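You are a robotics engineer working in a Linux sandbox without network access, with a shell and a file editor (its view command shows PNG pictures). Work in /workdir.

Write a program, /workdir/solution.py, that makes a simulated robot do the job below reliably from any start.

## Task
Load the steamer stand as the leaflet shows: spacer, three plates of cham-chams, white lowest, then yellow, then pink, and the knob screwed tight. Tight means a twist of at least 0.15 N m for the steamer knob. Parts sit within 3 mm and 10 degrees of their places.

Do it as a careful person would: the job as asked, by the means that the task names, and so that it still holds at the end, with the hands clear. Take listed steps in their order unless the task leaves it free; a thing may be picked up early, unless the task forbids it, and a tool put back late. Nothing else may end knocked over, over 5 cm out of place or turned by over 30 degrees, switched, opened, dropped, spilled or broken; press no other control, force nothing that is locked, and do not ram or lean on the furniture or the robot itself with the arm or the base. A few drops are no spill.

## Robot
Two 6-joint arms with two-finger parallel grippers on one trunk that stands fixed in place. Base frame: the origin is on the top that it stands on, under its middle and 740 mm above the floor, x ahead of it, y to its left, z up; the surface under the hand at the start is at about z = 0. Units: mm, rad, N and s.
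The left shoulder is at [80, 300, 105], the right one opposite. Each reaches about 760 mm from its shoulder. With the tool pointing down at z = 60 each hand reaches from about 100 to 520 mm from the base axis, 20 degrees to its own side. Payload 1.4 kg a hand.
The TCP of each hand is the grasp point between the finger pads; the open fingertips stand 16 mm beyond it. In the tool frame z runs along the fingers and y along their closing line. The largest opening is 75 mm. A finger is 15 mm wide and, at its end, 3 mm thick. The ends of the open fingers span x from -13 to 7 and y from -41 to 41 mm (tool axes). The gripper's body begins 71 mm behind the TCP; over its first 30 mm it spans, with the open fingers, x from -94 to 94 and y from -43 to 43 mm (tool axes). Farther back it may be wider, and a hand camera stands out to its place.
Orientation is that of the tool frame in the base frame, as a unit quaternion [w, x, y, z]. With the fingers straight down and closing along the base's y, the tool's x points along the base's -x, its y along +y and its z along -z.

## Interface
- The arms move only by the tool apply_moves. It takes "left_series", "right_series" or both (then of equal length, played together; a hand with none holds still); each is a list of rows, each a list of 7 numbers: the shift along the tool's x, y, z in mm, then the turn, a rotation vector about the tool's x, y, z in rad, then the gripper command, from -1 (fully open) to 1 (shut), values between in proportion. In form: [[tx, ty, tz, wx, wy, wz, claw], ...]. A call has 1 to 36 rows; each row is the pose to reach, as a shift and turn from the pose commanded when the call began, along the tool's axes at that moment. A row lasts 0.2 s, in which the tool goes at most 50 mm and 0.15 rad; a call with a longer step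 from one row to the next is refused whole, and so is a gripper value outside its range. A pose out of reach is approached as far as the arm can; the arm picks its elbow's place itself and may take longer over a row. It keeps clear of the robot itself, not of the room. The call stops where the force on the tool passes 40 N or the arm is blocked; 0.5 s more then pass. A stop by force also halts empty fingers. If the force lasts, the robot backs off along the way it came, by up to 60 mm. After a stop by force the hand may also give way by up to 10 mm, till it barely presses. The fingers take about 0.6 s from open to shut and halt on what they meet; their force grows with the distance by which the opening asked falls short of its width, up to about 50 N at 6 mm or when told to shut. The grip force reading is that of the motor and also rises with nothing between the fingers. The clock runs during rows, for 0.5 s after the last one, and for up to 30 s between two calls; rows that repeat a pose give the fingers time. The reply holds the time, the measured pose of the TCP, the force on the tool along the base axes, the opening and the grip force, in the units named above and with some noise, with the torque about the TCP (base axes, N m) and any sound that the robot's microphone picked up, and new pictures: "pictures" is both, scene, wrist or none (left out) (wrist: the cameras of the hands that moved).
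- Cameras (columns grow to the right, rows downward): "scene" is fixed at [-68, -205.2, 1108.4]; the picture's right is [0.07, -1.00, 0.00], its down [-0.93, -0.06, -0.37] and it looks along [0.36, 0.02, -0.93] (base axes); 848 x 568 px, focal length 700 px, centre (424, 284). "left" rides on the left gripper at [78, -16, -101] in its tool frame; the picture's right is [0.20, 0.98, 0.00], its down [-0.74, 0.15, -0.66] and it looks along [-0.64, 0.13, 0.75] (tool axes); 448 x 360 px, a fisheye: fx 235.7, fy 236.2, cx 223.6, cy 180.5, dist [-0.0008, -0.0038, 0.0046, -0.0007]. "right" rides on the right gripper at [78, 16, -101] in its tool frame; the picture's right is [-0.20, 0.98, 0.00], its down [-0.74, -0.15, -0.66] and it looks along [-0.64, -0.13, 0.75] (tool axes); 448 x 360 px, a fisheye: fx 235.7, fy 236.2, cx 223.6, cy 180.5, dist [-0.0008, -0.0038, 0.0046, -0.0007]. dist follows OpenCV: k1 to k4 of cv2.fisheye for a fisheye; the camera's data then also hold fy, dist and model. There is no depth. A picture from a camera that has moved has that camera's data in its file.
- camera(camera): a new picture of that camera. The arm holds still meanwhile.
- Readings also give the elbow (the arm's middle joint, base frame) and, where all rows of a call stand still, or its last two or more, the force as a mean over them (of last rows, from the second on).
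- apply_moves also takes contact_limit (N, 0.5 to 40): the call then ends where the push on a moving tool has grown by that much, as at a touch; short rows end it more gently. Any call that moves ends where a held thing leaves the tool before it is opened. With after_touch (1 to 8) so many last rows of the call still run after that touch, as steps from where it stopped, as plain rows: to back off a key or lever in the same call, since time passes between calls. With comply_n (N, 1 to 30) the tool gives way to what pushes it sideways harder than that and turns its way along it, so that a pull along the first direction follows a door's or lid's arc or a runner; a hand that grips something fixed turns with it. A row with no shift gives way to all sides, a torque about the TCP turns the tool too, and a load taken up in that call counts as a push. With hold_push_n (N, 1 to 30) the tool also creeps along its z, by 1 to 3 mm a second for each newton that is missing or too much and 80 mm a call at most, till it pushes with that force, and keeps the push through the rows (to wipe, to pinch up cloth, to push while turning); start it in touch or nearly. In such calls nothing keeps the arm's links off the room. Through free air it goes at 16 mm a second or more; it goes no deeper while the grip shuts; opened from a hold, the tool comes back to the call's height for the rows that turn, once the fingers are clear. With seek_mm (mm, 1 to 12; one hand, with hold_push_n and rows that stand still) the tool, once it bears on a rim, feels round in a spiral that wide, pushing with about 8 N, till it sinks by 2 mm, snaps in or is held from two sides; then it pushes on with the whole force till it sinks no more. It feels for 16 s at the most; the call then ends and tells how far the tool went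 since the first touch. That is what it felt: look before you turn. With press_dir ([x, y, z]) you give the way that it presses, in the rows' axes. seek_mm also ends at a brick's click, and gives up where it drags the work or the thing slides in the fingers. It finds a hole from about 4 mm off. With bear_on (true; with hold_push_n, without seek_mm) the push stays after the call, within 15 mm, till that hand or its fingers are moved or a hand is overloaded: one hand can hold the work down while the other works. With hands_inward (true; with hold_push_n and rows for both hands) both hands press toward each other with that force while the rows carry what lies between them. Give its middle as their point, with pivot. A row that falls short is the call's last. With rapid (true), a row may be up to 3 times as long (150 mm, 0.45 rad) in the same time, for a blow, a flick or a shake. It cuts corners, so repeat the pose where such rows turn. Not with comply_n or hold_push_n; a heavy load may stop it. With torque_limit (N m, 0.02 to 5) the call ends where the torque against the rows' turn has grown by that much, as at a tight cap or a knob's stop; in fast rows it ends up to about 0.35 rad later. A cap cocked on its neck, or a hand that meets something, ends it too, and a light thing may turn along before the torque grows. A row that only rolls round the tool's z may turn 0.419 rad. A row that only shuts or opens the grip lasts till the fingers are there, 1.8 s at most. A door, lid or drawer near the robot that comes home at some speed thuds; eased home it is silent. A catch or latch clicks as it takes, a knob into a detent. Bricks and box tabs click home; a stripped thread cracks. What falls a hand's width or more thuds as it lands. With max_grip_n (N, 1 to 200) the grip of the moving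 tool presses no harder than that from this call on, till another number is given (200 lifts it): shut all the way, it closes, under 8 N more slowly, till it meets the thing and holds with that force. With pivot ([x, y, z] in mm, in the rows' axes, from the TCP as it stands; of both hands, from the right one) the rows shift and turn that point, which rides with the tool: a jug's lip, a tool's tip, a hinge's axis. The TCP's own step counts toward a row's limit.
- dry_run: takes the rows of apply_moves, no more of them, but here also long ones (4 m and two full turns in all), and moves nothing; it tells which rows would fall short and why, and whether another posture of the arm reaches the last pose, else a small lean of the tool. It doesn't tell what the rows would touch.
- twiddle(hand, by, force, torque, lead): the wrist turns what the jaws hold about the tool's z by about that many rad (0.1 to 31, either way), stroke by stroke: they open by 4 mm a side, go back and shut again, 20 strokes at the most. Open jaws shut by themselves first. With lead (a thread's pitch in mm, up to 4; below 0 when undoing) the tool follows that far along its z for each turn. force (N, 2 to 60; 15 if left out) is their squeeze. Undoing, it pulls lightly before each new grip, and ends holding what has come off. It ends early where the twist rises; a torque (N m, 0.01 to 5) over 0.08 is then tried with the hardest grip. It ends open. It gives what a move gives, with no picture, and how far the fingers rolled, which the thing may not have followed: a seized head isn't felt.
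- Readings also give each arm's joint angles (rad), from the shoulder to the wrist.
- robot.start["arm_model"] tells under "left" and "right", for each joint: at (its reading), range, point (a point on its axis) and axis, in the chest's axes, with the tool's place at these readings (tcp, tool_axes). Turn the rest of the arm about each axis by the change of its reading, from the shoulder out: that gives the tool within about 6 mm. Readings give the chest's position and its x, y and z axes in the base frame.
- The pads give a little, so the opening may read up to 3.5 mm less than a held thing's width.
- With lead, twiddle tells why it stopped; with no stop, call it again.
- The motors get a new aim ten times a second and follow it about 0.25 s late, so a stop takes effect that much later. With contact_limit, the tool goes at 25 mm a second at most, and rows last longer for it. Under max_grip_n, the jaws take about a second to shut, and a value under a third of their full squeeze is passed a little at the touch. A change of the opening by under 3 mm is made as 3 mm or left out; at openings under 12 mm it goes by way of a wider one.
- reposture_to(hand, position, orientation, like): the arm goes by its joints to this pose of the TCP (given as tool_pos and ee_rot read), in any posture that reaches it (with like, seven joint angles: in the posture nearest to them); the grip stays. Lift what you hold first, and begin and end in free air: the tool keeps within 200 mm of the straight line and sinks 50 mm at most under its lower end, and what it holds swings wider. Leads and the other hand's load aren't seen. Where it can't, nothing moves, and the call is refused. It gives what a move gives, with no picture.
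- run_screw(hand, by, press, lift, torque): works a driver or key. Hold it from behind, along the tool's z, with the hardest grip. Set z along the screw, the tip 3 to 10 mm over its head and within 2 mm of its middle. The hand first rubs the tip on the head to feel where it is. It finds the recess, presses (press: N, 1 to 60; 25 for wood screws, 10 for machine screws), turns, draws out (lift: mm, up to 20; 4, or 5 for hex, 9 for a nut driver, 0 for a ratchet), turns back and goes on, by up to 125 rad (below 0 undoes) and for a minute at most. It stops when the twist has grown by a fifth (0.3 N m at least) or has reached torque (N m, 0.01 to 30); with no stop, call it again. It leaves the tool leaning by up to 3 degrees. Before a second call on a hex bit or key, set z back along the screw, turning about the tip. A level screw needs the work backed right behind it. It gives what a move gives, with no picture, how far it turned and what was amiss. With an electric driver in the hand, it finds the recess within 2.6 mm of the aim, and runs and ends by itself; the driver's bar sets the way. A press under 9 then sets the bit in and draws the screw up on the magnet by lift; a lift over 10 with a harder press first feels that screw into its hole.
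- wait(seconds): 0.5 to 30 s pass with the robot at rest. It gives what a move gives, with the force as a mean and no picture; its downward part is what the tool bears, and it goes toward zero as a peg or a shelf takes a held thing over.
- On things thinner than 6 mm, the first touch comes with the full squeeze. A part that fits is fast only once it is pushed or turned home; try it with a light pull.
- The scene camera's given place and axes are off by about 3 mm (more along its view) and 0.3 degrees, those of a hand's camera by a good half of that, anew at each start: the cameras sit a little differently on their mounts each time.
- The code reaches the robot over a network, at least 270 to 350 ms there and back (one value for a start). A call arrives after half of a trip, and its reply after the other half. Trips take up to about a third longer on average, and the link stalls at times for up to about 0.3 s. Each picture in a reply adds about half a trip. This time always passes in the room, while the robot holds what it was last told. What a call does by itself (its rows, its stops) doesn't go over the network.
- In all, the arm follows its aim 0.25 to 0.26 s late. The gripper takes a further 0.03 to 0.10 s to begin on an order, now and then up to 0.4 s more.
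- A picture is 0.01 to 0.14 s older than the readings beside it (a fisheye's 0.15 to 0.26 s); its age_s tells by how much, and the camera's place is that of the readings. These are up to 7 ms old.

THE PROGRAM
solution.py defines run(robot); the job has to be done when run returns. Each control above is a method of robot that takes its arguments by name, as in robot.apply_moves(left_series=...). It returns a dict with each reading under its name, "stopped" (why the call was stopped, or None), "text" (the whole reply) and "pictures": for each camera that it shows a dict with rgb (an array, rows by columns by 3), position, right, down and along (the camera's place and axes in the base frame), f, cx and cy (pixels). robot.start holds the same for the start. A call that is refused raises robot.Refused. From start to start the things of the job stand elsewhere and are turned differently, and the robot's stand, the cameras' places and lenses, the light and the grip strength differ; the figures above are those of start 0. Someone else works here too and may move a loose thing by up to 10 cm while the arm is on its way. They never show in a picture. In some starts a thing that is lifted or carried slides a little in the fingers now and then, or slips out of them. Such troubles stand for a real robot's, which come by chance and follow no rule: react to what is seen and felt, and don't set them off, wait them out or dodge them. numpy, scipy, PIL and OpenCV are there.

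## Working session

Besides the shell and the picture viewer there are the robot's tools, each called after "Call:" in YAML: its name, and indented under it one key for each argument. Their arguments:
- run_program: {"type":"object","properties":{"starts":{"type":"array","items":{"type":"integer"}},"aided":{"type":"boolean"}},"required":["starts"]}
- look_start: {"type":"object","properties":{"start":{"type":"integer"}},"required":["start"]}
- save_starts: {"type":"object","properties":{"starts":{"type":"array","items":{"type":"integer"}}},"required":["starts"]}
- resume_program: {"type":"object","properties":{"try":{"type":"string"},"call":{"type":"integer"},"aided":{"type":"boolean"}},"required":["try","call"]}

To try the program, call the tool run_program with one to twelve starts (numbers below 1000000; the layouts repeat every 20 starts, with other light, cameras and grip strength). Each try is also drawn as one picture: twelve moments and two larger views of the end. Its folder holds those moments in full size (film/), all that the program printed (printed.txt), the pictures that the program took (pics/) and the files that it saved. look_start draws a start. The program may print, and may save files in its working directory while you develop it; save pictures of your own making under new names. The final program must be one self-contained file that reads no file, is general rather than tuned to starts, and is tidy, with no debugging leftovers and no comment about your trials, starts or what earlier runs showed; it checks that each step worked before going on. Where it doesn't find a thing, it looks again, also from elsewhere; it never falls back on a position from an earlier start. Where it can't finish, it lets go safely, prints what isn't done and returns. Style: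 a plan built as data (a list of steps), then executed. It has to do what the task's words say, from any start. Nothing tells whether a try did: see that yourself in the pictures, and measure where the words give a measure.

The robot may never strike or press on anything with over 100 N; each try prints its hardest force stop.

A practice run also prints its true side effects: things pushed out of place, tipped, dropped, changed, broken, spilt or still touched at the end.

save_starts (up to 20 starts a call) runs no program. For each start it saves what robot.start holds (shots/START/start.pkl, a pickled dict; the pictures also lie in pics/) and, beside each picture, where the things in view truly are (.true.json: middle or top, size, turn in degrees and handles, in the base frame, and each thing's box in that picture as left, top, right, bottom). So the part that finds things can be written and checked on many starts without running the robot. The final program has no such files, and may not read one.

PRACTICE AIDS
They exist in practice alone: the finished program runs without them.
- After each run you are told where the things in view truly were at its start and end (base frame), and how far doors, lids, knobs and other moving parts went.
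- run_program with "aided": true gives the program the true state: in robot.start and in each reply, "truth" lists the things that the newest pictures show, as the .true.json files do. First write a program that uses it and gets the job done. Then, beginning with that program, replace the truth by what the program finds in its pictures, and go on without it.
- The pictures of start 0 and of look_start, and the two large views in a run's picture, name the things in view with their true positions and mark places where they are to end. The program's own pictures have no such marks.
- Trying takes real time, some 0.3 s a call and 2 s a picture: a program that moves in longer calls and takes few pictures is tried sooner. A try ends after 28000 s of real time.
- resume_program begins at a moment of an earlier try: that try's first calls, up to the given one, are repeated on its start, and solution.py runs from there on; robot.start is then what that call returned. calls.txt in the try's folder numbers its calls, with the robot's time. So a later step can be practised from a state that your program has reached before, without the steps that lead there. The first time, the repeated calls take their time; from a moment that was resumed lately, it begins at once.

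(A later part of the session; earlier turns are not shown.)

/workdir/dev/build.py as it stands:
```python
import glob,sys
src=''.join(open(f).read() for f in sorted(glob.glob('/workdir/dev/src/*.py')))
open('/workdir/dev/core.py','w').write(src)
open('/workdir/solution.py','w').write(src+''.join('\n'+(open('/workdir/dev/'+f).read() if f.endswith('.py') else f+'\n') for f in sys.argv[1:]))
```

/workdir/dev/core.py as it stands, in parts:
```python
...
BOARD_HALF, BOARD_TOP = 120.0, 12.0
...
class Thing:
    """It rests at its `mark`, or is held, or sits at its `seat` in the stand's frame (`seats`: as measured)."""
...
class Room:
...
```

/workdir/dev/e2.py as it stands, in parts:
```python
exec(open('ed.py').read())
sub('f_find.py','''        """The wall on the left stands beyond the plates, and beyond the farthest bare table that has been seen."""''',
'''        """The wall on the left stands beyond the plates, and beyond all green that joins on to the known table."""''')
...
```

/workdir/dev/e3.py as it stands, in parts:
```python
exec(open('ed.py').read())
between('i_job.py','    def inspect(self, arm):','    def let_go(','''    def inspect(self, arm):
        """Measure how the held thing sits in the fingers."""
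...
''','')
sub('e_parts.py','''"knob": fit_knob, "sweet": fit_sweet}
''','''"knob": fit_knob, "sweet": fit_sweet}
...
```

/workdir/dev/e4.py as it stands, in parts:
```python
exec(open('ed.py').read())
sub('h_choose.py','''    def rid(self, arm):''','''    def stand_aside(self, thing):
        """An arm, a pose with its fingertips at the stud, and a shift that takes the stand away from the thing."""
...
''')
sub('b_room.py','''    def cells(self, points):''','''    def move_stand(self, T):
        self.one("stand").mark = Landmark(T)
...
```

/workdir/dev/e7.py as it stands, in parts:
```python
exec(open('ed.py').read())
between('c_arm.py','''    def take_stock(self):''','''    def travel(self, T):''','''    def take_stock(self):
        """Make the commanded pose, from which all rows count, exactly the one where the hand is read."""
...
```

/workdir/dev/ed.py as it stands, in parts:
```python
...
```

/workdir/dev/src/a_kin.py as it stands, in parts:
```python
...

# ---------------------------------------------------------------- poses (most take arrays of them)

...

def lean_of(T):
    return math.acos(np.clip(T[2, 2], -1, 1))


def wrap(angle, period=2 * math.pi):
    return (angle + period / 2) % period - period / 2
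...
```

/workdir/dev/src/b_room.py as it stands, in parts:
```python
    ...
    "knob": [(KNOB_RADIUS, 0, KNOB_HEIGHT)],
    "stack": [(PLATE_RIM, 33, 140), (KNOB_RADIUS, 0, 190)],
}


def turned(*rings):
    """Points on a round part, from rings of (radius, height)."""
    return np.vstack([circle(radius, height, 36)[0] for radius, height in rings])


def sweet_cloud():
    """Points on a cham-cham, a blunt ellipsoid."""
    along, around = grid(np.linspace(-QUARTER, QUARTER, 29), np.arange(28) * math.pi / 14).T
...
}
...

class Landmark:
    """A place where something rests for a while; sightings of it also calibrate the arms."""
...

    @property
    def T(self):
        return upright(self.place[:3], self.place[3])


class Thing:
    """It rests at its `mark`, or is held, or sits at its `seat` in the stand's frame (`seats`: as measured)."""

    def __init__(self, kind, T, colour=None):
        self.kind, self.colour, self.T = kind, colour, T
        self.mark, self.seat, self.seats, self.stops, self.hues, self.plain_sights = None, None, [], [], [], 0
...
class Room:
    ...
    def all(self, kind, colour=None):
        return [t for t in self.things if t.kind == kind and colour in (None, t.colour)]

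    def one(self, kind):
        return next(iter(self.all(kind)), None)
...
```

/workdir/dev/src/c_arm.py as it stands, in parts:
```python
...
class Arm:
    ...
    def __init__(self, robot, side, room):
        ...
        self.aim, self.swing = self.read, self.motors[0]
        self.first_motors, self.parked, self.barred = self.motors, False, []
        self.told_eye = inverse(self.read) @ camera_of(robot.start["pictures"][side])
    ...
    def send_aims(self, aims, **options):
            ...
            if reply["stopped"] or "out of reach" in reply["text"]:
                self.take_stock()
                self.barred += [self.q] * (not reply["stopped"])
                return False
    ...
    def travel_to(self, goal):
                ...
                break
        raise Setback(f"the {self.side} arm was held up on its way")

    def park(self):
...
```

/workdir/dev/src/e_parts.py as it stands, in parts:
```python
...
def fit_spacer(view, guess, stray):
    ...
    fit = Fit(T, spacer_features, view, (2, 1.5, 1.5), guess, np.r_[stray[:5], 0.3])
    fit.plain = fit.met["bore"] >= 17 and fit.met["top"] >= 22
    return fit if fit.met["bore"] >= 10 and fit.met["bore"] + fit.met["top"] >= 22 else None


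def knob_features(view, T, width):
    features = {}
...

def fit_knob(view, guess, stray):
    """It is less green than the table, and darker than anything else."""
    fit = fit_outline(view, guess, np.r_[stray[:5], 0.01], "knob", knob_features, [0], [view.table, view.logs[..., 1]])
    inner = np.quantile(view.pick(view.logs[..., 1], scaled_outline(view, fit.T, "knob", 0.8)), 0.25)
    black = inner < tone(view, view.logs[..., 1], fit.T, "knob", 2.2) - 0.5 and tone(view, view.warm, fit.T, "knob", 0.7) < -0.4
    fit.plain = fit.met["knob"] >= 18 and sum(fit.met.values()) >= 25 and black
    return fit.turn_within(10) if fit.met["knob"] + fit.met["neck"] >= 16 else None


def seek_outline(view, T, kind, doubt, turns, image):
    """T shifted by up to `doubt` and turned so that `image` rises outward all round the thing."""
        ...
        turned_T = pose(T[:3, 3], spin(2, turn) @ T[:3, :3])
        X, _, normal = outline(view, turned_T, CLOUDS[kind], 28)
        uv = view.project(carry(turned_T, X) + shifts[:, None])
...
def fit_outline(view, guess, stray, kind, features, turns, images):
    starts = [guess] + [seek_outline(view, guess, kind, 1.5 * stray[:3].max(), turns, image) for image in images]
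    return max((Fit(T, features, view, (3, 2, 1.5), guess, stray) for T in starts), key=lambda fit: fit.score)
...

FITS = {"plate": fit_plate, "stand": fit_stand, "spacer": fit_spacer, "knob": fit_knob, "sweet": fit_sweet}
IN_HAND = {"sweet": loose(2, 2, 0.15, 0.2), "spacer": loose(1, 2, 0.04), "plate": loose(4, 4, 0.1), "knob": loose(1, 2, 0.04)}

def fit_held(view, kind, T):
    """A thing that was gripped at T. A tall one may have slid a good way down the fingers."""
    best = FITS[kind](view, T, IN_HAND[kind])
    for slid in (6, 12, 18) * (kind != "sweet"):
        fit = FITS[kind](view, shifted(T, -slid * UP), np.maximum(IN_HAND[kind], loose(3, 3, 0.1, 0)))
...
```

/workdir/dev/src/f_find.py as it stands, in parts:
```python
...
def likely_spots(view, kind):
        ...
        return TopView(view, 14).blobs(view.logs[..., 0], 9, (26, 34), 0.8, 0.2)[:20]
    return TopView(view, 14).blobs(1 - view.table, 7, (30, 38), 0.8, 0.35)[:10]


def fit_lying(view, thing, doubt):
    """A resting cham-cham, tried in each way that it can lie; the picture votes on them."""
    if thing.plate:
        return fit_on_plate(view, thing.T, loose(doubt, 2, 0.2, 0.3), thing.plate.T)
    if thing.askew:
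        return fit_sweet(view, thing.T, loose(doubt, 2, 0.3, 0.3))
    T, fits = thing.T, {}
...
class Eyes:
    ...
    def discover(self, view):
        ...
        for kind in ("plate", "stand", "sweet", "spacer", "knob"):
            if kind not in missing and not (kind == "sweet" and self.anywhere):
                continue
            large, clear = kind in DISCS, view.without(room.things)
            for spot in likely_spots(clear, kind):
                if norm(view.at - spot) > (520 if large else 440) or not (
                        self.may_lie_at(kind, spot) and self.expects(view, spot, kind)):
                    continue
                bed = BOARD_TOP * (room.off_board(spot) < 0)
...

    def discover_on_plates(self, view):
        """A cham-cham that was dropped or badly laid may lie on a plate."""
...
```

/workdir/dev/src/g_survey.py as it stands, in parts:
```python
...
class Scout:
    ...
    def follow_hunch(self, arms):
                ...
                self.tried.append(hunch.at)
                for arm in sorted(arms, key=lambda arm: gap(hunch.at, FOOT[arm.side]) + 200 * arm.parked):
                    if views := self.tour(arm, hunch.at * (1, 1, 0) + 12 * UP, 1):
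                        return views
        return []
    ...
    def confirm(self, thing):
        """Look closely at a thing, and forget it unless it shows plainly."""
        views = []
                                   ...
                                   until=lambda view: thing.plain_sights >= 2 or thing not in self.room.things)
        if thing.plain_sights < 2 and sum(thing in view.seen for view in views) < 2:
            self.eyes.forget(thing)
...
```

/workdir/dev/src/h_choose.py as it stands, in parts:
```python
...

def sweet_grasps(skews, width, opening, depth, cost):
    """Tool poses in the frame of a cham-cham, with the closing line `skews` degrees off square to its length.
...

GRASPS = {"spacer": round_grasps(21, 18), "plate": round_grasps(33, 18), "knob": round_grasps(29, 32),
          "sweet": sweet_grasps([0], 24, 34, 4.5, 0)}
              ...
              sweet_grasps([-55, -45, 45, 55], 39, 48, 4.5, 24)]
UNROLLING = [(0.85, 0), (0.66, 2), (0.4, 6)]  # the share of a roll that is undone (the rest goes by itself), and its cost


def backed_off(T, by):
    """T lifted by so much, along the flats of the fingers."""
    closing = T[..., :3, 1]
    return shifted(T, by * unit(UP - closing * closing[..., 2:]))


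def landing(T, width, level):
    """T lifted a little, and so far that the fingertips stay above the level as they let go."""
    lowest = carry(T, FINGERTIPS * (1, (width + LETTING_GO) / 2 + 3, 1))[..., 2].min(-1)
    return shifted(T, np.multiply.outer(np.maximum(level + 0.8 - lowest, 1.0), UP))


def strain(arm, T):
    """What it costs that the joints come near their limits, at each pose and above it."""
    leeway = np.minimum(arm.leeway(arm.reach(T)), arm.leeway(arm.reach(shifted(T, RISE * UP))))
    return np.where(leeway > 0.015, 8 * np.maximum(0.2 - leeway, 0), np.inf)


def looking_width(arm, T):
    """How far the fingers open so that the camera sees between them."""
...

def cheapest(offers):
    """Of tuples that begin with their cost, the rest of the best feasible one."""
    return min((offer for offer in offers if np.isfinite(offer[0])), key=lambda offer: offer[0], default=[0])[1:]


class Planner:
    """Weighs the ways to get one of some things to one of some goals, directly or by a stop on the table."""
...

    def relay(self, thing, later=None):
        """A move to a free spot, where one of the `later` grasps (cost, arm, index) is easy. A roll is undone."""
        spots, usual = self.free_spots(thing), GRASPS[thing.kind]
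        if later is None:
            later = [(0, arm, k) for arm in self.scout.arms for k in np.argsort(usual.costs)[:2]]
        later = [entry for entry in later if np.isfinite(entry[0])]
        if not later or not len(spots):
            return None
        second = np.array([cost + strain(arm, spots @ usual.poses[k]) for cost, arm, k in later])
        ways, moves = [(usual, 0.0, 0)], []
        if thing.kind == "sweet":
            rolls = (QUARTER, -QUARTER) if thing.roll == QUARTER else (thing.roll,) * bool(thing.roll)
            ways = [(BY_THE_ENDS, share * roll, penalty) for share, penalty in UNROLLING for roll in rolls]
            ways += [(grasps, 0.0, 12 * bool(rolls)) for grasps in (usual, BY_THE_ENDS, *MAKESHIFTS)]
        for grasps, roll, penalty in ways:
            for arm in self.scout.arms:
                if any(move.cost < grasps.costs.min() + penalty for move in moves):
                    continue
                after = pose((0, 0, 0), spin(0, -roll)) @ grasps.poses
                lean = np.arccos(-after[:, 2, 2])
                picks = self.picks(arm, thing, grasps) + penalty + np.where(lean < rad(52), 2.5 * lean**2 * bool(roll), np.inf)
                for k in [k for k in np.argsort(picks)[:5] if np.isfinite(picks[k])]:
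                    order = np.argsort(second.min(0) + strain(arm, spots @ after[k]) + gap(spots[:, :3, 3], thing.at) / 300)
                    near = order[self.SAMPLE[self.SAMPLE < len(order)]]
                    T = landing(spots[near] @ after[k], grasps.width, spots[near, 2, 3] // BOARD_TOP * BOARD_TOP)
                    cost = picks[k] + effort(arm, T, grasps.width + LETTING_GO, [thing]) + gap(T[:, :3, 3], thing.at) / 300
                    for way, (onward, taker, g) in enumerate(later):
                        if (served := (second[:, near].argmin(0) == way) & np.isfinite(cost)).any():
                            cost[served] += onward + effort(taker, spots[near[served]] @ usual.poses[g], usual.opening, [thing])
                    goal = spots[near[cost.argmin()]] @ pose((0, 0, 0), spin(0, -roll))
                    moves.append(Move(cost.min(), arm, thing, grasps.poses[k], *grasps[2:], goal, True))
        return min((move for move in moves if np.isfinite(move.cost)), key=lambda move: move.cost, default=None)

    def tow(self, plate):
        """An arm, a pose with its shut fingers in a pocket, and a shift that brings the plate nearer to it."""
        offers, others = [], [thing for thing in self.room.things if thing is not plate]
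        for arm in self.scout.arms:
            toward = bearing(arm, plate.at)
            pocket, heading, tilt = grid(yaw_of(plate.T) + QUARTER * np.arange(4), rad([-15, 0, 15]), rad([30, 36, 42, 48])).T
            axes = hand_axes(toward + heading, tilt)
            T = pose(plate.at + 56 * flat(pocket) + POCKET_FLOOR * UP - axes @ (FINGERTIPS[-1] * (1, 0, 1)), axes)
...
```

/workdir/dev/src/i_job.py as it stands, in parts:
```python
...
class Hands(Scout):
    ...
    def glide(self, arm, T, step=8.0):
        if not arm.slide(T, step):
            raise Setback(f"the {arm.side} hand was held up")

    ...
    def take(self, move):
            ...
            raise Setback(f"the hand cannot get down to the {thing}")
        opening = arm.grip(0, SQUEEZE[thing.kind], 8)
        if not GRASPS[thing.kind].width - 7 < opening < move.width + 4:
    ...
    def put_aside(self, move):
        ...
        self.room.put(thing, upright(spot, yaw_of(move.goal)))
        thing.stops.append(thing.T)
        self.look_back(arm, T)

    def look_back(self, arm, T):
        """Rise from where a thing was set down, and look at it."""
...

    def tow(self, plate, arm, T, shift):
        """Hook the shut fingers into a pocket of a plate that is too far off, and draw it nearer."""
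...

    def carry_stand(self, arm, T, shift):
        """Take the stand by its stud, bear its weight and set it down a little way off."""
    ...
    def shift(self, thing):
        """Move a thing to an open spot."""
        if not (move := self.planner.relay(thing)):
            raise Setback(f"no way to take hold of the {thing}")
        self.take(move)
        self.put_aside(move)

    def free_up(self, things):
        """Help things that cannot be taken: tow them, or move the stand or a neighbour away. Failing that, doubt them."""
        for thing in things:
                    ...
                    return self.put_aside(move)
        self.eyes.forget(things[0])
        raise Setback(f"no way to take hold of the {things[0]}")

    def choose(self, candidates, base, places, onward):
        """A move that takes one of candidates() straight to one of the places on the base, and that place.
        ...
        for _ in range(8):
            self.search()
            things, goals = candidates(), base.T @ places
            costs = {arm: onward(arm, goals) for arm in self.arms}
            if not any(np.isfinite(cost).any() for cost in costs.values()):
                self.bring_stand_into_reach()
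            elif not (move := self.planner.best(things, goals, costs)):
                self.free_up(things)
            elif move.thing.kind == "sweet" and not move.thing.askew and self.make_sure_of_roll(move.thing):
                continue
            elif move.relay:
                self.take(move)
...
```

View /workdir/dev/v/a.png

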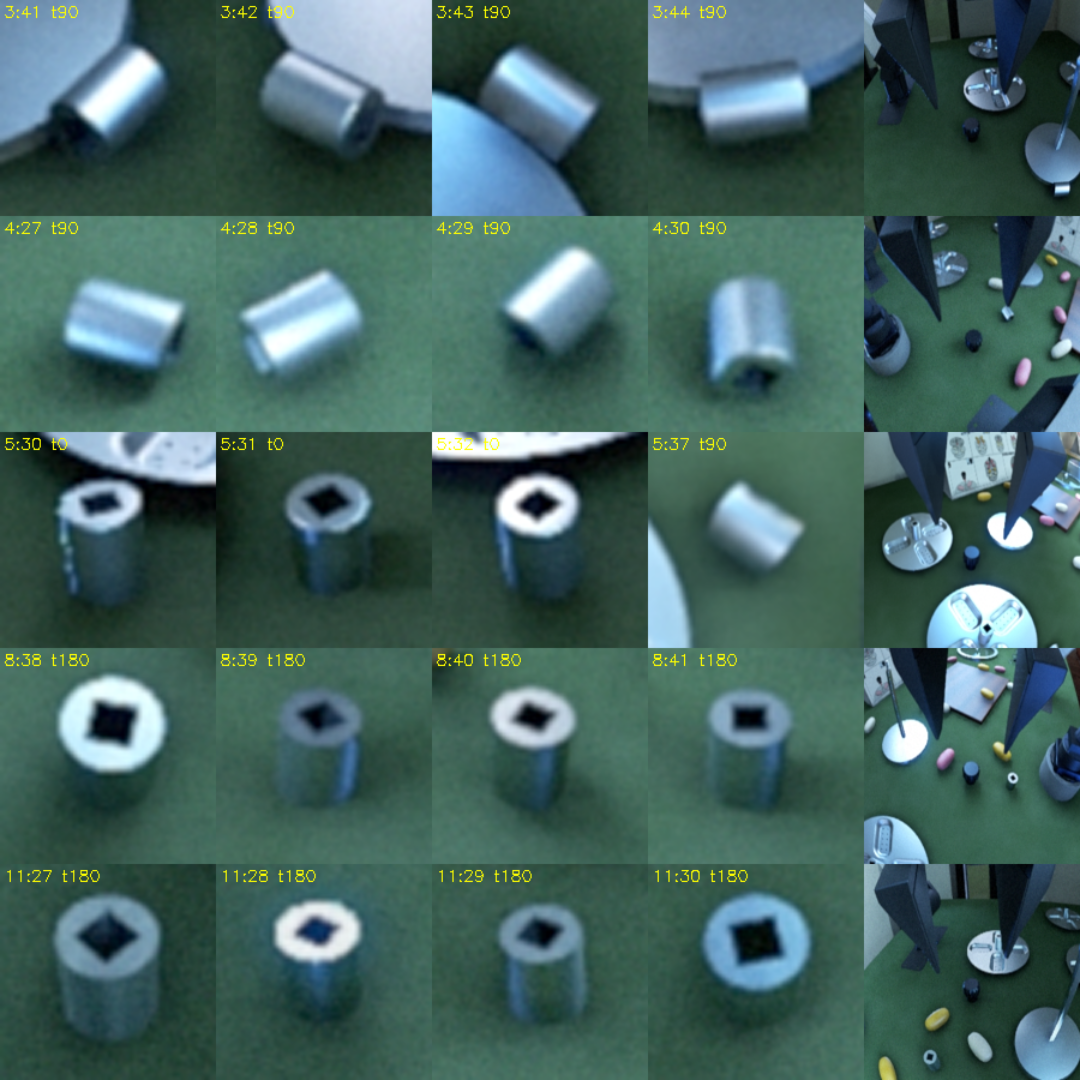

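```bash
cd /workdir/dev; python3 - <<'E'
exec(open('ed.py').read())
# ---- tidy
sub('a_kin.py','''def lean_of(T):
    return math.acos(np.clip(T[2, 2], -1, 1))


''','')
# ---- room
sub('b_room.py','''    "stack": [(PLATE_RIM, 33, 140), (KNOB_RADIUS, 0, 190)],
}
''','''    "stack": [(PLATE_RIM, 33, 140), (KNOB_RADIUS, 0, 190)],
    "toppled spacer": [(14, 0, 19)],
    "toppled knob": [(24, 0, KNOB_HEIGHT)],
    "upturned knob": [(KNOB_RADIUS, 0, KNOB_HEIGHT)],
}

# The ways a spacer or knob can lie, each a kind of its own: which part it is, and how far its axis leans toward x.
LIES = {"spacer": ("spacer", 0.0), "toppled spacer": ("spacer", QUARTER),
        "knob": ("knob", 0.0), "toppled knob": ("knob", QUARTER), "upturned knob": ("knob", math.pi)}
PIECES = {"spacer": ["spacer"], "knob": ["knob", "neck"]}
''')
sub('b_room.py','''class Landmark:''','''def leaning(part, lean):
    """The pose of a spacer or knob that touches the table at this lean, with its thickest piece over the origin."""
    clouds = [CLOUDS[piece] for piece in PIECES[part]]
    T = pose((0, 0, 0), spin(1, lean)) @ pose(-clouds[0].mean(0))
    return shifted(T, -carry(T, np.vstack(clouds))[:, 2].min() * UP)


class Landmark:''')
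sub('b_room.py','''    @property
    def size(self):''','''    @property
    def part(self):
        return LIES[self.kind][0] if self.kind in LIES else self.kind

    @property
    def fallen(self):
        return self.kind != self.part

    @property
    def size(self):''')
sub('b_room.py','''if t.kind == kind and colour in (None, t.colour)]

    def one''','''if t.part == kind and colour in (None, t.colour)]

    def one''')
# ---- fits
between('e_parts.py','def knob_features(view, T, width):','def fit_knob(view, guess, stray):','''def union_outline(view, T, width, clouds):
    """Features on the outline of a thing made of convex clouds, of which the first is the largest."""
    features = {}
    for (name, cloud), count in zip(clouds.items(), (40, 24)):
        X, normal, found, _ = silhouette(view, T, cloud, count, view.tints, width, 0.03)
        keep = outermost(view, T, X, clouds, name)
        features[name] = X[keep], normal[keep], found[keep], 1
    return features


def outermost(view, T, X, clouds, name):
    """Which of the points on one cloud's outline lie outside those of the others."""
    uv, others = view.project(carry(T, X))[:, None], [outline(view, T, clouds[other], 30) for other in clouds if other != name]
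    return np.all([((uv - ring) * outward).sum(2).max(1) > 1 for _, ring, outward in others] + [np.ones(len(X))], 0)


''')
sub('e_parts.py','''    fit = fit_outline(view, guess, np.r_[stray[:5], 0.01], "knob", knob_features, [0], [view.table, view.logs[..., 1]])
    inner = np.quantile(view.pick(view.logs[..., 1], scaled_outline(view, fit.T, "knob", 0.8)), 0.25)
    black = inner < tone(view, view.logs[..., 1], fit.T, "knob", 2.2) - 0.5 and tone(view, view.warm, fit.T, "knob", 0.7) < -0.4
    fit.plain = fit.met["knob"] >= 18 and sum(fit.met.values()) >= 25 and black
    return fit.turn_within(10) if fit.met["knob"] + fit.met["neck"] >= 16 else None


def seek_outline(view, T, kind, doubt, turns, image):''','''    features = functools.partial(union_outline, clouds={piece: CLOUDS[piece] for piece in PIECES["knob"]})
    fit = fit_outline(view, guess, np.r_[stray[:5], 0.01], "knob", features, [0], [view.table, view.logs[..., 1]])
    fit.plain = fit.met["knob"] >= 18 and sum(fit.met.values()) >= 25 and is_black(view, fit.T)
    return fit.turn_within(10) if fit.met["knob"] + fit.met["neck"] >= 16 else None


def is_black(view, T):
    inner = np.quantile(view.pick(view.logs[..., 1], scaled_outline(view, T, "knob", 0.8)), 0.25)
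    return inner < tone(view, view.logs[..., 1], T, "knob", 2.2) - 0.5 and tone(view, view.warm, T, "knob", 0.7) < -0.4


def fit_lie(view, guess, stray, kind):
    """A spacer or knob that lies in a certain way, by its outline alone. `share` tells how much of that was met."""
    part, lean = LIES[kind]
    clouds = {piece: carry(leaning(part, lean), CLOUDS[piece]) for piece in PIECES[part]}
    has_turn, starts = lean not in (0, math.pi), [guess]
    if stray[0] > 2:
        images = [view.table, view.logs[..., 1] * (1 if part == "knob" else -1)]
        turns = np.arange(0, len(clouds) * math.pi, rad(22.5)) if has_turn and stray[5] > 0.5 else [0]
        starts += [seek_outline(view, guess, clouds[part], 1.5 * stray[0], [turn], image) for turn in turns for image in images]
    fit = max((Fit(T, functools.partial(union_outline, clouds=clouds), view, (3, 2, 1.5), pose(guess[:3, 3], T[:3, :3]), stray)
               for T in starts), key=lambda fit: fit.score)
    whole = sum(outermost(view, fit.T, outline(view, fit.T, clouds[name], count)[0], clouds, name).sum()
                for name, count in zip(clouds, (40, 24)))
    fit.share = fit.score / whole
    return fit if has_turn else fit.turn_within(10)


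def seek_outline(view, T, cloud, doubt, turns, image):''')
sub('e_parts.py','''outline(view, turned_T, CLOUDS[kind], 28)''','''outline(view, turned_T, cloud, 28)''')
sub('e_parts.py','''seek_outline(view, guess, kind, 1.5 * stray[:3].max(), turns, image)''','''seek_outline(view, guess, CLOUDS[kind], 1.5 * stray[:3].max(), turns, image)''')
E
python3 build.py; cat > t125.py <<'E'
exec(open('off.py').read())
import time
for s in (3,4,5,8,11):
    run='054_start%d'%s; R=records(run); K=[i for i,r in enumerate(R) if r['tag'].startswith('drop')]; V=load(run,only=K)
    for i in [i for i in K if 'spacer' in R[i]['tag']][-5:]:
        t=[t for t in R[i]['truth'] if 'sleeve' in t['name']]
        if not t: continue
        c=np.array(t[0]['centre'])*(1,1,0); t0=time.time(); F=[fit_lie(V[i],upright(c+(3,-2,0)),loose(7,1,.02),k) for k in ('spacer','toppled spacer')]
        print(s,i,'tilt',t[0]['tilt'],'far %.0f'%norm(V[i].at-c),*['%.2f %s y%.0f |'%(f.share,(f.at-c).round(1),np.degrees(wrap(yaw_of(f.T),math.pi))) for f in F],t[0]['yaw'],'%.1fs'%(time.time()-t0))
E
python3 t125.py
```

```text
3 40 tilt 90 far 327 0.46 [ 1.9 -1.  -0.2] y-74 | 0.65 [ 4.5 -1.5 -0.1] y-13 | -108.0 0.1s
3 41 tilt 90 far 217 0.26 [ 0.8 -2.3 -0.1] y18 | 0.68 [ 2.5 -0.3  0.1] y-16 | -108.0 0.1s
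3 42 tilt 90 far 217 0.28 [ 2.7 -2.9 -0. ] y-10 | 0.55 [-1.3  1.5  0.1] y-11 | -108.0 0.1s
3 43 tilt 90 far 221 0.46 [-3.9  2.1  0. ] y45 | 0.63 [ 0.2 -1.1  0.3] y-18 | -108.0 0.1s
3 44 tilt 90 far 218 0.30 [-1.9  6.9  0.2] y-49 | 0.80 [0.5 1.8 0.3] y-16 | -108.0 0.1s
4 26 tilt 90 far 304 0.34 [-7.4 -1.2 -0.2] y-56 | 0.69 [-1.4 -3.4 -0.2] y66 | 156.0 0.1s
4 27 tilt 90 far 218 0.34 [-9.6 -1.8 -0.1] y-4 | 0.74 [-0.3 -4.5 -0.2] y66 | 156.0 0.1s
4 28 tilt 90 far 218 0.36 [ 3.3 -3.9 -0. ] y31 | 0.56 [-5.4 -2.3  0.2] y69 | 156.0 0.1s
4 29 tilt 90 far 220 0.45 [-8.1 -4.5  0.1] y15 | 0.60 [-2.6 -7.9 -0.4] y66 | 156.0 0.1s
4 30 tilt 90 far 218 0.51 [-3.9 -6.1  0. ] y7 | 0.56 [-3.  -3.3  0.2] y63 | 156.0 0.1s
5 29 tilt 0 far 219 0.58 [ 0.2 -0.8  0.5] y3 | 0.59 [1.4 2.4 0.6] y67 | -136.0 0.1s
5 30 tilt 0 far 218 0.52 [ 1.5 -1.5  0.9] y-9 | 0.54 [-3.  17.   0.4] y-4 | -136.0 0.1s
5 31 tilt 0 far 218 0.52 [ 0.9 -1.6  0.2] y10 | 0.55 [ 6.2 -2.1  0.1] y41 | -136.0 0.1s
5 32 tilt 0 far 218 0.45 [ 1.9 -0.8  0.3] y-12 | 0.49 [ 2.3 -0.3 -0. ] y4 | -136.0 0.1s
5 37 tilt 90 far 277 0.44 [ 0.3  4.2 -0.2] y-4 | 0.63 [ 0.1 -3.1  0.2] y-28 | -120.0 0.1s
8 37 tilt 180 far 353 0.28 [ 1.4  0.3 -0. ] y-12 | 0.34 [ 7.1  2.5 -0.1] y-11 | 145.0 0.1s
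8 38 tilt 180 far 181 0.45 [ 1.2 -1.9  0.4] y-11 | 0.31 [ 3.  -2.6 -0.6] y-1 | 145.0 0.1s
8 39 tilt 180 far 219 0.45 [-0.2 -1.7  0.1] y7 | 0.59 [-2.9 -3.   0.5] y20 | 145.0 0.1s
8 40 tilt 180 far 219 0.63 [ 1.3 -2.6  0.3] y5 | 0.45 [-0.3 -6.8  0.2] y-85 | 145.0 0.1s
8 41 tilt 180 far 219 0.63 [ 1.9 -2.6  0.3] y13 | 0.50 [-0.5 -5.1  0.4] y46 | 145.0 0.1s
11 26 tilt 180 far 347 0.70 [1.4 1.2 0.4] y-3 | 0.51 [-2.9  8.   0.2] y90 | 98.0 0.1s
11 27 tilt 180 far 180 0.07 [0.5 0.2 0.3] y-71 | 0.48 [-1.1  2.2  0.2] y-23 | 98.0 0.1s
11 28 tilt 180 far 218 0.57 [ 1.7 -1.6  0.5] y-17 | 0.43 [ 5.2 -4.8  0.2] y-44 | 98.0 0.1s
11 29 tilt 180 far 218 0.63 [2.5 0.2 0. ] y13 | 0.66 [4.5 2.  0.6] y42 | 98.0 0.1s
11 30 tilt 180 far 181 0.47 [ 1.3 -1.2  0.3] y-4 | 0.41 [2.7 2.  0.3] y-43 | 98.0 0.1s
```

```bash
cd /workdir/dev; python3 - <<'E'
exec(open('ed.py').read())
between('e_parts.py','def fit_lie(view, guess, stray, kind):','def seek_outline(','''def fit_lie(view, guess, stray, kind):
    """A spacer or knob that lies in a certain way, by its outline alone. `share` tells how much of that was met."""
    part, lean = LIES[kind]
    clouds = {piece: carry(leaning(part, lean), CLOUDS[piece]) for piece in PIECES[part]}
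    has_turn, images = lean not in (0, math.pi), [view.table, view.logs[..., 1] * (1 if part == "knob" else -1)]
    turns = np.arange(0, len(clouds) * math.pi, rad(22.5)) if has_turn and stray[5] > 0.5 else [0]
    starts = [guess] + [seek_outline(view, guess, clouds[part], 1.5 * stray[0], [turn], image) for turn in turns for image in images]
    fit = max((Fit(T, functools.partial(union_outline, clouds=clouds), view, (3, 2, 1.5), pose(guess[:3, 3], T[:3, :3]), stray)
               for T in starts), key=lambda fit: fit.score)
    fit.share = fit.score / sum(outermost(view, fit.T, outline(view, fit.T, clouds[name], count)[0], clouds, name).sum()
                                for name, count in zip(clouds, (40, 24)))
    head = fit.T @ leaning(part, lean)
    suits = is_black(view, head) if part == "knob" else tone(view, view.table, head, part, 0.3) < 0.5
    return (fit if has_turn else fit.turn_within(10)) if suits and fit.share > 0.35 else None


''')
sub('e_parts.py','''    fit.plain = fit.met["bore"] >= 17 and fit.met["top"] >= 22
''','''    fit.plain, fit.share = fit.met["bore"] >= 17 and fit.met["top"] >= 22, fit.score / 60
''')
sub('e_parts.py','''FITS = {"plate": fit_plate, "stand": fit_stand, "spacer": fit_spacer, "knob": fit_knob, "sweet": fit_sweet}
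''','''LIE_FITS = {kind: functools.partial(fit_lie, kind=kind) for kind in LIES} | {"spacer": fit_spacer}
FITS = LIE_FITS | {"plate": fit_plate, "stand": fit_stand, "knob": fit_knob, "sweet": fit_sweet}
''')
sub('e_parts.py','''    best = FITS[kind](view, T, IN_HAND[kind])
''','''    if kind not in IN_HAND:
        return None
    best = FITS[kind](view, T, IN_HAND[kind])
''')
# ---- finding
sub('f_find.py','''    return TopView(view, 14).blobs(1 - view.table, 7, (30, 38), 0.8, 0.35)[:10]
''','''    return TopView(view, 14).blobs(1 - view.table, 7, (30, 38), 0.8, 0.35)[:10]


def odd_spots(view):
    """Where something small stands out, also on the board or right beside something else."""
    rgb = view.lens["rgb"]
    odd = np.minimum(norm(view.logs - np.log(cv2.medianBlur(rgb, 61) + 10.0), axis=2), 1).astype("float32")
    return TopView(view, 16).blobs(odd, 7, (20, 30), 0.8, 0.2)[:12]
''')
sub('f_find.py','''            if kind not in missing and not (kind == "sweet" and self.anywhere):
                continue
            large, clear = kind in DISCS, view.without(room.things)
''','''            if kind not in missing and not (kind == "sweet" and self.anywhere):
                continue
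            large, clear = kind in DISCS, view.without(room.things)
            if kind in PIECES and self.anywhere:
                self.suspect(clear, kind)
                continue
''')
sub('f_find.py','''    def discover_on_plates(self, view):''','''    def suspect(self, view, part):
        """A lost spacer or knob may have fallen over, which one picture cannot tell; so it gives hunches only."""
        fits = []
        for spot in [*likely_spots(view, part), *odd_spots(view)]:
            if norm(view.at - spot) < 400 and self.may_lie_at(part, spot) and all(gap(spot, fit.at) > 15 for fit in fits):
                bed = BOARD_TOP * (self.room.off_board(spot) < 0)
                guess = upright([*view.on_level(view.project(spot), bed + 12)[:2], bed])
                tries = [LIE_FITS[kind](view, guess, loose(7, 1, 0.02)) for kind in LIES if LIES[kind][0] == part]
                fits += sorted((fit for fit in tries if fit and fit.share > 0.45), key=lambda fit: fit.share)[-1:]
        self.hunches += [Thing(part, fit.T) for fit in sorted(fits, key=lambda fit: -fit.share)]

    def settle_lie(self, hunch, views):
        """Adopt a spacer or knob in that way of lying which suits the pictures from all sides best."""
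        offers, views = [], [view.without(self.room.things, hunch.at + 12 * UP) for view in views]
        for kind, seed in ((kind, view) for kind in LIES if LIES[kind][0] == hunch.kind for view in views):
            if first := LIE_FITS[kind](seed, upright(hunch.at), loose(8, 1, 0.02)):
                T = upright(first.at, yaw_of(first.T))
                if len(fits := [fit for view in views if (fit := LIE_FITS[kind](view, T, loose(4, 1, 0.02, 0.04)))]) >= 2:
                    middle = np.median([fit.at for fit in fits], 0)
                    worth = sum(fit.share - (gap(fit.at, middle) / 15)**2 for fit in fits) / len(views)
                    offers += [(-worth, kind, pose(middle, T[:3, :3]))] * bool(worth > 0.42)
        if best := cheapest(offers):
            thing = Thing(*best)
            thing.plain_sights = 2
            self.room.put(thing, best[1])
            self.room.things.append(thing)

    def discover_on_plates(self, view):''')
sub('g_survey.py','''                for arm in sorted(arms, key=lambda arm: gap(hunch.at, FOOT[arm.side]) + 200 * arm.parked):
                    if views := self.tour(arm, hunch.at * (1, 1, 0) + 12 * UP, 1):
                        return views''','''                may_have_fallen = hunch.kind in PIECES and self.eyes.anywhere
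                for arm in sorted(arms, key=lambda arm: gap(hunch.at, FOOT[arm.side]) + 200 * arm.parked):
                    if views := self.tour(arm, hunch.at * (1, 1, 0) + 12 * UP, 3 if may_have_fallen else 1):
                        if may_have_fallen:
                            self.eyes.settle_lie(hunch, views)
                        return views''')
sub('g_survey.py','''        """Look closely at a thing, and forget it unless it shows plainly."""''','''        """Look closely at a thing, if a hand can get there, and forget it unless it shows plainly."""''')
sub('g_survey.py','''        if thing.plain_sights < 2 and sum(thing in view.seen for view in views) < 2:''','''        if views and thing.plain_sights < 2 and sum(thing in view.seen for view in views) < 2:''')
# cheapest moves to the basics
a='''def cheapest(offers):
    """Of tuples that begin with their cost, the rest of the best feasible one."""
    return min((offer for offer in offers if np.isfinite(offer[0])), key=lambda offer: offer[0], default=[0])[1:]


'''
sub('h_choose.py',a,'')
sub('a_kin.py','''# ---------------------------------------------------------------- poses''',a+'''# ---------------------------------------------------------------- poses''')
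# ---- planning
between('h_choose.py','def sweet_grasps(','GRASPS = {','''def tip_grasps(skews, width, opening, depth, cost, height=0.0):
    """Tool poses in the frame of a low thing, with the closing line `skews` degrees off square to its length.
    The fingertips reach `depth` past its middle, which is at `height`."""
    tilts = np.arange(-32, 49 if height else 41, 8)
    half, skew, tilt, bank = rad(grid((0, 180), skews, tilts, [0] if any(skews) or height else [-16, -8, 0, 8, 16])).T
    on_pad = np.c_[np.clip(2 * tilt, -1, 1) * (7 - depth), 0 * tilt, 16 - depth * (1 - np.abs(bank))]
    axes = hand_axes(half + skew, tilt, bank)
    return Grasps(pose(height * UP - (axes @ on_pad[..., None])[..., 0], axes), cost + 2.5 * tilt**2 + 20 * bank**2, width, opening)


''')
s=open('src/h_choose.py').read().replace('sweet_grasps(','tip_grasps('); open('src/h_choose.py','w').write(s)
sub('h_choose.py','''          "sweet": tip_grasps([0], 24, 34, 4.5, 0)}
''','''          "sweet": tip_grasps([0], 24, 34, 4.5, 0), "toppled spacer": tip_grasps([0], 18, 30, 4.5, 0, 9.5),
          "toppled knob": tip_grasps([0], 32, 46, 7, 0, 15.5), "upturned knob": tip_grasps(range(0, 180, 15), 32, 46, 4, 0, 8)}
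SPACER_BY_THE_ENDS = tip_grasps([90], 24, 38, 4.5, 0, 9.5)
''')
sub('h_choose.py','''the rest goes by itself), and its cost
''','''the rest goes by itself), and its cost
RIGHTING = {"spacer": [(85, 0), (76, 1), (68, 3)], "knob": [(88, 0), (82, 1), (76, 3)]}  # the same in degrees, for a part


def ways_to_move(thing):
    """Sets of grasps, each with the turn that the thing is given on its way, and a cost. What lies wrong is righted."""
    usual, level = GRASPS[thing.kind], np.eye(4)
    if thing.kind == "sweet":
        rolls = (QUARTER, -QUARTER) if thing.roll == QUARTER else (thing.roll,) * bool(thing.roll)
        return ([(BY_THE_ENDS, pose((0, 0, 0), spin(0, -share * roll)), cost) for share, cost in UNROLLING for roll in rolls]
                + [(grasps, level, 12 * bool(rolls)) for grasps in (usual, BY_THE_ENDS, *MAKESHIFTS)])
    if not thing.fallen:
        return [(usual, level, 0)]
    part, lean = LIES[thing.kind]
    ways = []
    for (angle, cost), sign in ((way, sign) for way in RIGHTING[part] for sign in ([-1] if thing.kind == "toppled knob" else [-1, 1])):
        turn = leaning(part, lean + sign * rad(angle)) @ inverse(leaning(part, lean))
        about = upright((0, 0, 0), rad(np.arange(0, 180, 15) if lean == math.pi else np.zeros(1)))
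        ways += [(usual._replace(costs=usual.costs + np.where(np.abs((spun @ usual.poses)[:, 1, 1]) > 0.99, 0, np.inf)), turn @ spun, cost)
                 for spun in about]
    return ways + [(usual, level, 20)] + [(SPACER_BY_THE_ENDS, level, 20)] * (part == "spacer")
''')
between('h_choose.py','    def relay(self, thing, later=None):','    def tow(self, plate):','''    def relay(self, thing, later=None):
        """A move to a free spot, where one of the `later` grasps (cost, arm, index) is easy."""
        spots, usual = self.free_spots(thing), GRASPS[thing.part]
        if later is None:
            later = [(0, arm, k) for arm in self.scout.arms for k in np.argsort(usual.costs)[:2]]
        later = [entry for entry in later if np.isfinite(entry[0])]
        if not later or not len(spots):
            return None
        second, moves = np.array([cost + strain(arm, spots @ usual.poses[k]) for cost, arm, k in later]), []
        for grasps, turn, penalty in ways_to_move(thing):
            for arm in self.scout.arms:
                if any(move.cost < grasps.costs.min() + penalty for move in moves):
                    continue
                after = turn @ grasps.poses
                lean = np.arccos(-after[:, 2, 2])
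                picks = self.picks(arm, thing, grasps) + penalty + np.where(lean < rad(52), 2.5 * lean**2 * (turn[2, 2] < 1), np.inf)
                for k in [k for k in np.argsort(picks)[:5] if np.isfinite(picks[k])]:
                    order = np.argsort(second.min(0) + strain(arm, spots @ after[k]) + gap(spots[:, :3, 3], thing.at) / 300)
                    near = order[self.SAMPLE[self.SAMPLE < len(order)]]
                    T = landing(spots[near] @ after[k], grasps.width, spots[near, 2, 3] // BOARD_TOP * BOARD_TOP)
                    cost = picks[k] + effort(arm, T, grasps.width + LETTING_GO, [thing]) + gap(T[:, :3, 3], thing.at) / 300
                    for way, (onward, taker, g) in enumerate(later):
                        if (served := (second[:, near].argmin(0) == way) & np.isfinite(cost)).any():
                            cost[served] += onward + effort(taker, spots[near[served]] @ usual.poses[g], usual.opening, [thing])
                    moves.append(Move(cost.min(), arm, thing, grasps.poses[k], *grasps[2:], spots[near[cost.argmin()]] @ turn, True))
        return min((move for move in moves if np.isfinite(move.cost)), key=lambda move: move.cost, default=None)

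    def rake(self, thing):
        """An arm, a pose with its shut fingers behind a low thing, and a shift that sweeps it toward a free spot."""
        room, offers = self.room, []
        shifts = (np.unique(self.free_spots(thing)[:, :3, 3], axis=0) - thing.at) * (1, 1, 0)
        axes = hand_axes(*rad(grid(np.arange(0, 360, 15), (-30, -15, 0, 15, 30, 45), (-36, -24, -12, 0, 12, 24, 36))).T)
        for shift in sorted(shifts, key=norm)[:10] if thing.kind == "sweet" or thing.fallen else ():
            way, length = unit(shift), min(norm(shift), 60)
            path = thing.at + np.linspace(0.3, 1, 6)[:, None] * length * way
            if self.elbow_room(thing, path).min() < 12 - thing.size or ((room.off_board(path) < 14) & (not thing.bed)).any():
                continue
            reach = 13 - ((thing.parts()[0] - thing.at) @ way).min()
            T = pose((thing.at - reach * way) * (1, 1, 0) + (thing.bed + 5) * UP - 16 * axes[:, :, 2], axes)
            for arm in self.scout.arms:
                cost = 4 * (1 - np.abs(unit(axes[:, :, 1] * (1, 1, 0)) @ way)) + 3 * abs(thing.T[:3, 0] @ way) + norm(shift) / 40
                cost += effort(arm, T, 1, opening_above=1) + 0.5 * arm.parked
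                for share in (0.5, 1):
                    alive = np.isfinite(cost)
                    cost[alive] += effort(arm, shifted(T[alive], share * (length + 10) * way), 1, [thing], opening_above=1) / 2
                offers.append((cost.min(), arm, T[cost.argmin()], (length + 10) * way))
        return cheapest(offers)

''')
# ---- hands
sub('i_job.py','''SQUEEZE[thing.kind], 8)''','''SQUEEZE[thing.part], 8)''')
sub('i_job.py','''        thing.stops.append(thing.T)
        self.look_back(arm, T)''','''        thing.stops.append(thing.T)
        if thing.fallen:
            self.eyes.forget(thing)
        self.look_back(arm, T)''')
between('i_job.py','    def tow(self, plate, arm, T, shift):','    def carry_stand(','''    def tow(self, thing, arm, T, shift):
        """Draw a thing over the table with the shut fingers: a plate by one of its pockets, a low thing from behind."""
        planned, is_plate = thing.T, thing.kind == "plate"
        self.use(arm)
        arm.grip(LOOKING * is_plate, SQUEEZE["sweet"], 5)
        if thing not in self.look_from(arm, backed_off(T, RISE)).seen and is_plate:
            self.find_again(arm, thing)
            arm.travel(backed_off(T, RISE))
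        if (thing not in self.room.things or gap(thing.at, planned[:3, 3]) > 6
                or abs(wrap(yaw_of(thing.T) - yaw_of(planned), QUARTER)) > rad(8)):
            raise Setback(f"the {thing} lies otherwise than thought")
        arm.grip(0, rows=5)
        self.come_down(arm, T)
        arm.slide(shifted(T, shift), 5, T, push=TOWING_PUSH * is_plate)
        thing.T = shifted(planned, shift)
        self.eyes.forget(thing)
        self.glide(arm, backed_off(shifted(T, shift), RISE))
        arm.grip(looking_width(arm, arm.T), 200)
        self.eyes.look(arm)

    def rake(self, thing):
        """Sweep a low thing into the open, if there is a way."""
        if raking := self.planner.rake(thing):
            self.tow(thing, *raking)
        return bool(raking)

''')
sub('i_job.py','''        if not (move := self.planner.relay(thing)):
            raise Setback(f"no way to take hold of the {thing}")
        self.take(move)
        self.put_aside(move)
''','''        if move := self.planner.relay(thing):
            self.take(move)
            self.put_aside(move)
        elif thing.plate or not self.rake(thing):
            raise Setback(f"no way to take hold of the {thing}")
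''')
sub('i_job.py','''        """Help things that cannot be taken: tow them, or move the stand or a neighbour away. Failing that, doubt them."""''','''        """Help things that cannot be taken: tow or rake them, or move the stand or a neighbour away. Else doubt them."""''')
sub('i_job.py','''        self.eyes.forget(things[0])
        raise Setback(f"no way to take hold of the {things[0]}")''','''        if not any(self.rake(thing) for thing in things):
            self.eyes.forget(things[0])
            raise Setback(f"no way to take hold of the {things[0]}")''')
sub('i_job.py','''            self.search()
            things, goals = candidates(), base.T @ places
''','''            self.search()
            if fallen := [thing for thing in self.room.loose() if thing.fallen]:
                self.stand_up(fallen[0])
                continue
            things, goals = candidates(), base.T @ places
''')
sub('i_job.py','''            elif move.thing.kind == "sweet" and not move.thing.askew and self.make_sure_of_roll(move.thing):
                continue
''','''            elif move.relay and min(gap(move.thing.at, foot) for foot in FOOT.values()) < 105 and self.rake(move.thing):
                continue
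            elif move.thing.kind == "sweet" and not move.thing.askew and self.make_sure_of_roll(move.thing):
                continue
''')
sub('i_job.py','''    def choose(self, candidates''','''    def stand_up(self, thing):
        if move := self.planner.relay(thing):
            self.take(move)
            self.put_aside(move)
        else:
            self.free_up([thing])

    def choose(self, candidates''')
sub('i_job.py','''        if move := self.planner.relay(thing):
            self.take(move)
            self.put_aside(move)
        elif thing.plate or not self.rake(thing):
            raise Setback(f"no way to take hold of the {thing}")
''','''        if not (move := self.planner.relay(thing)):
            raise Setback(f"no way to take hold of the {thing}")
        self.take(move)
        self.put_aside(move)
''')
# ---- say why a move ended
sub('c_arm.py','''        raise Setback(f"the {self.side} arm was held up on its way")
''','''        raise self.held_up()

    def held_up(self):
        return Setback(f"the {self.side} arm did not get through: {self.hindrance}")
''')
sub('c_arm.py','''                self.take_stock()
                self.barred += [self.q] * (not reply["stopped"])''','''                self.hindrance = reply["stopped"] or "the robot would not go there"
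                self.take_stock()
                self.barred += [self.q] * (not reply["stopped"])''')
sub('c_arm.py','''self.first_motors, self.parked, self.barred = self.motors, False, []''','''self.first_motors, self.parked, self.barred, self.hindrance = self.motors, False, [], None''')
sub('i_job.py','''            raise Setback(f"the {arm.side} hand was held up")''','''            raise arm.held_up()''')
E
python3 build.py; cat > t126.py <<'E'
exec(open('off.py').read())
import time
job=state('051_start124',1); room=job.room; P=job.planner
sp=room.one('spacer'); room.things.remove(sp)
def show(m):
    if not m: return None
    return '%s %s -> %s %s w%d cost %.1f turn %.0f'%(m.arm.side,hb(m.arm,m.thing.T@m.grasp),m.goal[:3,3].round(),hb(m.arm,m.goal@m.grasp),m.width,m.cost,np.degrees(np.arccos(m.goal[2,2])))
for kind in ('toppled spacer','toppled knob','upturned knob'):
    for at,yaw in (((242,-138),0),((242,-138),70),((242,-138),130),((242,-138),250),((480,-20),20),((480,-20),110),((383-70,-110),90)):
        t=Thing(kind,upright((*at,0),rad(yaw))); room.put(t,t.T); room.things.append(t); t0=time.time(); m=P.relay(t); print(kind,at,yaw,show(m),'%.1fs'%(time.time()-t0)); room.things.remove(t)
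        if kind=='upturned knob' and yaw==70: break
for at,yaw in (((142,-334),72),((127,-308),5),((135,-260),-50),((120,-230),0)):
    t=Thing('sweet',upright((*at,10),rad(yaw)),'yellow'); room.put(t,t.T); room.things.append(t); t0=time.time(); r=P.rake(t); print(at,yaw,r and (r[0].side,hb(r[0],r[1]),r[1][:3,3],r[2]),'%.1fs'%(time.time()-t0),show(P.relay(t))); room.things.remove(t)
E
python3 t126.py
```

```text
toppled spacer (242, -138) 0 right h-42 t32 b0 -> [ 234. -122.   11.] h-133 t-36 b0 w18 cost 4.8 turn 68 0.5s
toppled spacer (242, -138) 70 right h29 t48 b0 -> [ 234. -121.   12.] h-133 t-37 b0 w18 cost 3.0 turn 85 0.9s
toppled spacer (242, -138) 130 right h87 t-32 b0 -> [ 232. -122.   12.] h63 t44 b0 w18 cost 3.3 turn 76 1.1s
toppled spacer (242, -138) 250 right h29 t48 b0 -> [ 234. -121.   12.] h-133 t-37 b-0 w18 cost 3.0 turn 85 0.7s
toppled spacer (480, -20) 20 right h-14 t40 b0 -> [228. -98.  12.] h-91 t-36 b0 w18 cost 4.1 turn 76 0.6s
toppled spacer (480, -20) 110 right h-103 t-32 b0 -> [230. -18.  12.] h64 t44 b0 w18 cost 4.1 turn 76 0.8s
toppled spacer (313, -110) 90 right h-37 t32 b0 -> [ 234. -104.    0.] h87 t32 b0 w24 cost 21.0 turn 0 0.6s
toppled knob (242, -138) 0 right h-42 t-0 b0 -> [ 234. -130.    0.] h-89 t-0 b0 w32 cost 20.0 turn 0 0.8s
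toppled knob (242, -138) 70 left h-43 t48 b0 -> [141. -56.  24.] h89 t-40 b-0 w32 cost 3.9 turn 88 0.2s
toppled knob (242, -138) 130 right h87 t-32 b0 -> [ 230. -115.   23.] h62 t50 b0 w32 cost 3.7 turn 82 0.4s
toppled knob (242, -138) 250 right h29 t48 b0 -> [ 230. -115.   24.] h-118 t-40 b-0 w32 cost 3.1 turn 88 0.4s
toppled knob (480, -20) 20 right h-14 t24 b0 -> [ 234. -130.    0.] h61 t24 b0 w32 cost 21.3 turn 0 0.7s
toppled knob (480, -20) 110 left h-33 t48 b0 -> [145. -89.  24.] h120 t-40 b-0 w32 cost 4.6 turn 88 0.2s
toppled knob (313, -110) 90 None 0.0s
upturned knob (242, -138) 0 right h-58 t48 b0 -> [ 228. -124.   15.] h-87 t-34 b0 w32 cost 3.6 turn 82 14.4s
upturned knob (242, -138) 70 right h-63 t48 b0 -> [ 228. -124.   15.] h-87 t-34 b-0 w32 cost 3.6 turn 82 15.1s
(142, -334) 72 ('right', 'h-49 t-0 b-24', array([ 150.56, -293.77,   19.62]), array([ -7.73, -69.57,   0.  ])) 1.5s right h-84 t-15 b-16 -> [ 130. -442.   10.] h62 t-15 b-16 w24 cost 5.9 turn 0
(127, -308) 5 ('right', 'h-50 t-0 b-36', array([ 131.14, -274.74,   17.94]), array([  1.57, -69.98,   0.  ])) 1.0s None
(135, -260) -50 [] 0.0s None
(120, -230) 0 [] 0.0s right h-50 t-8 b-8 -> [ 182. -156.   10.] h115 t-8 b-8 w24 cost 2.0 turn 0
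```

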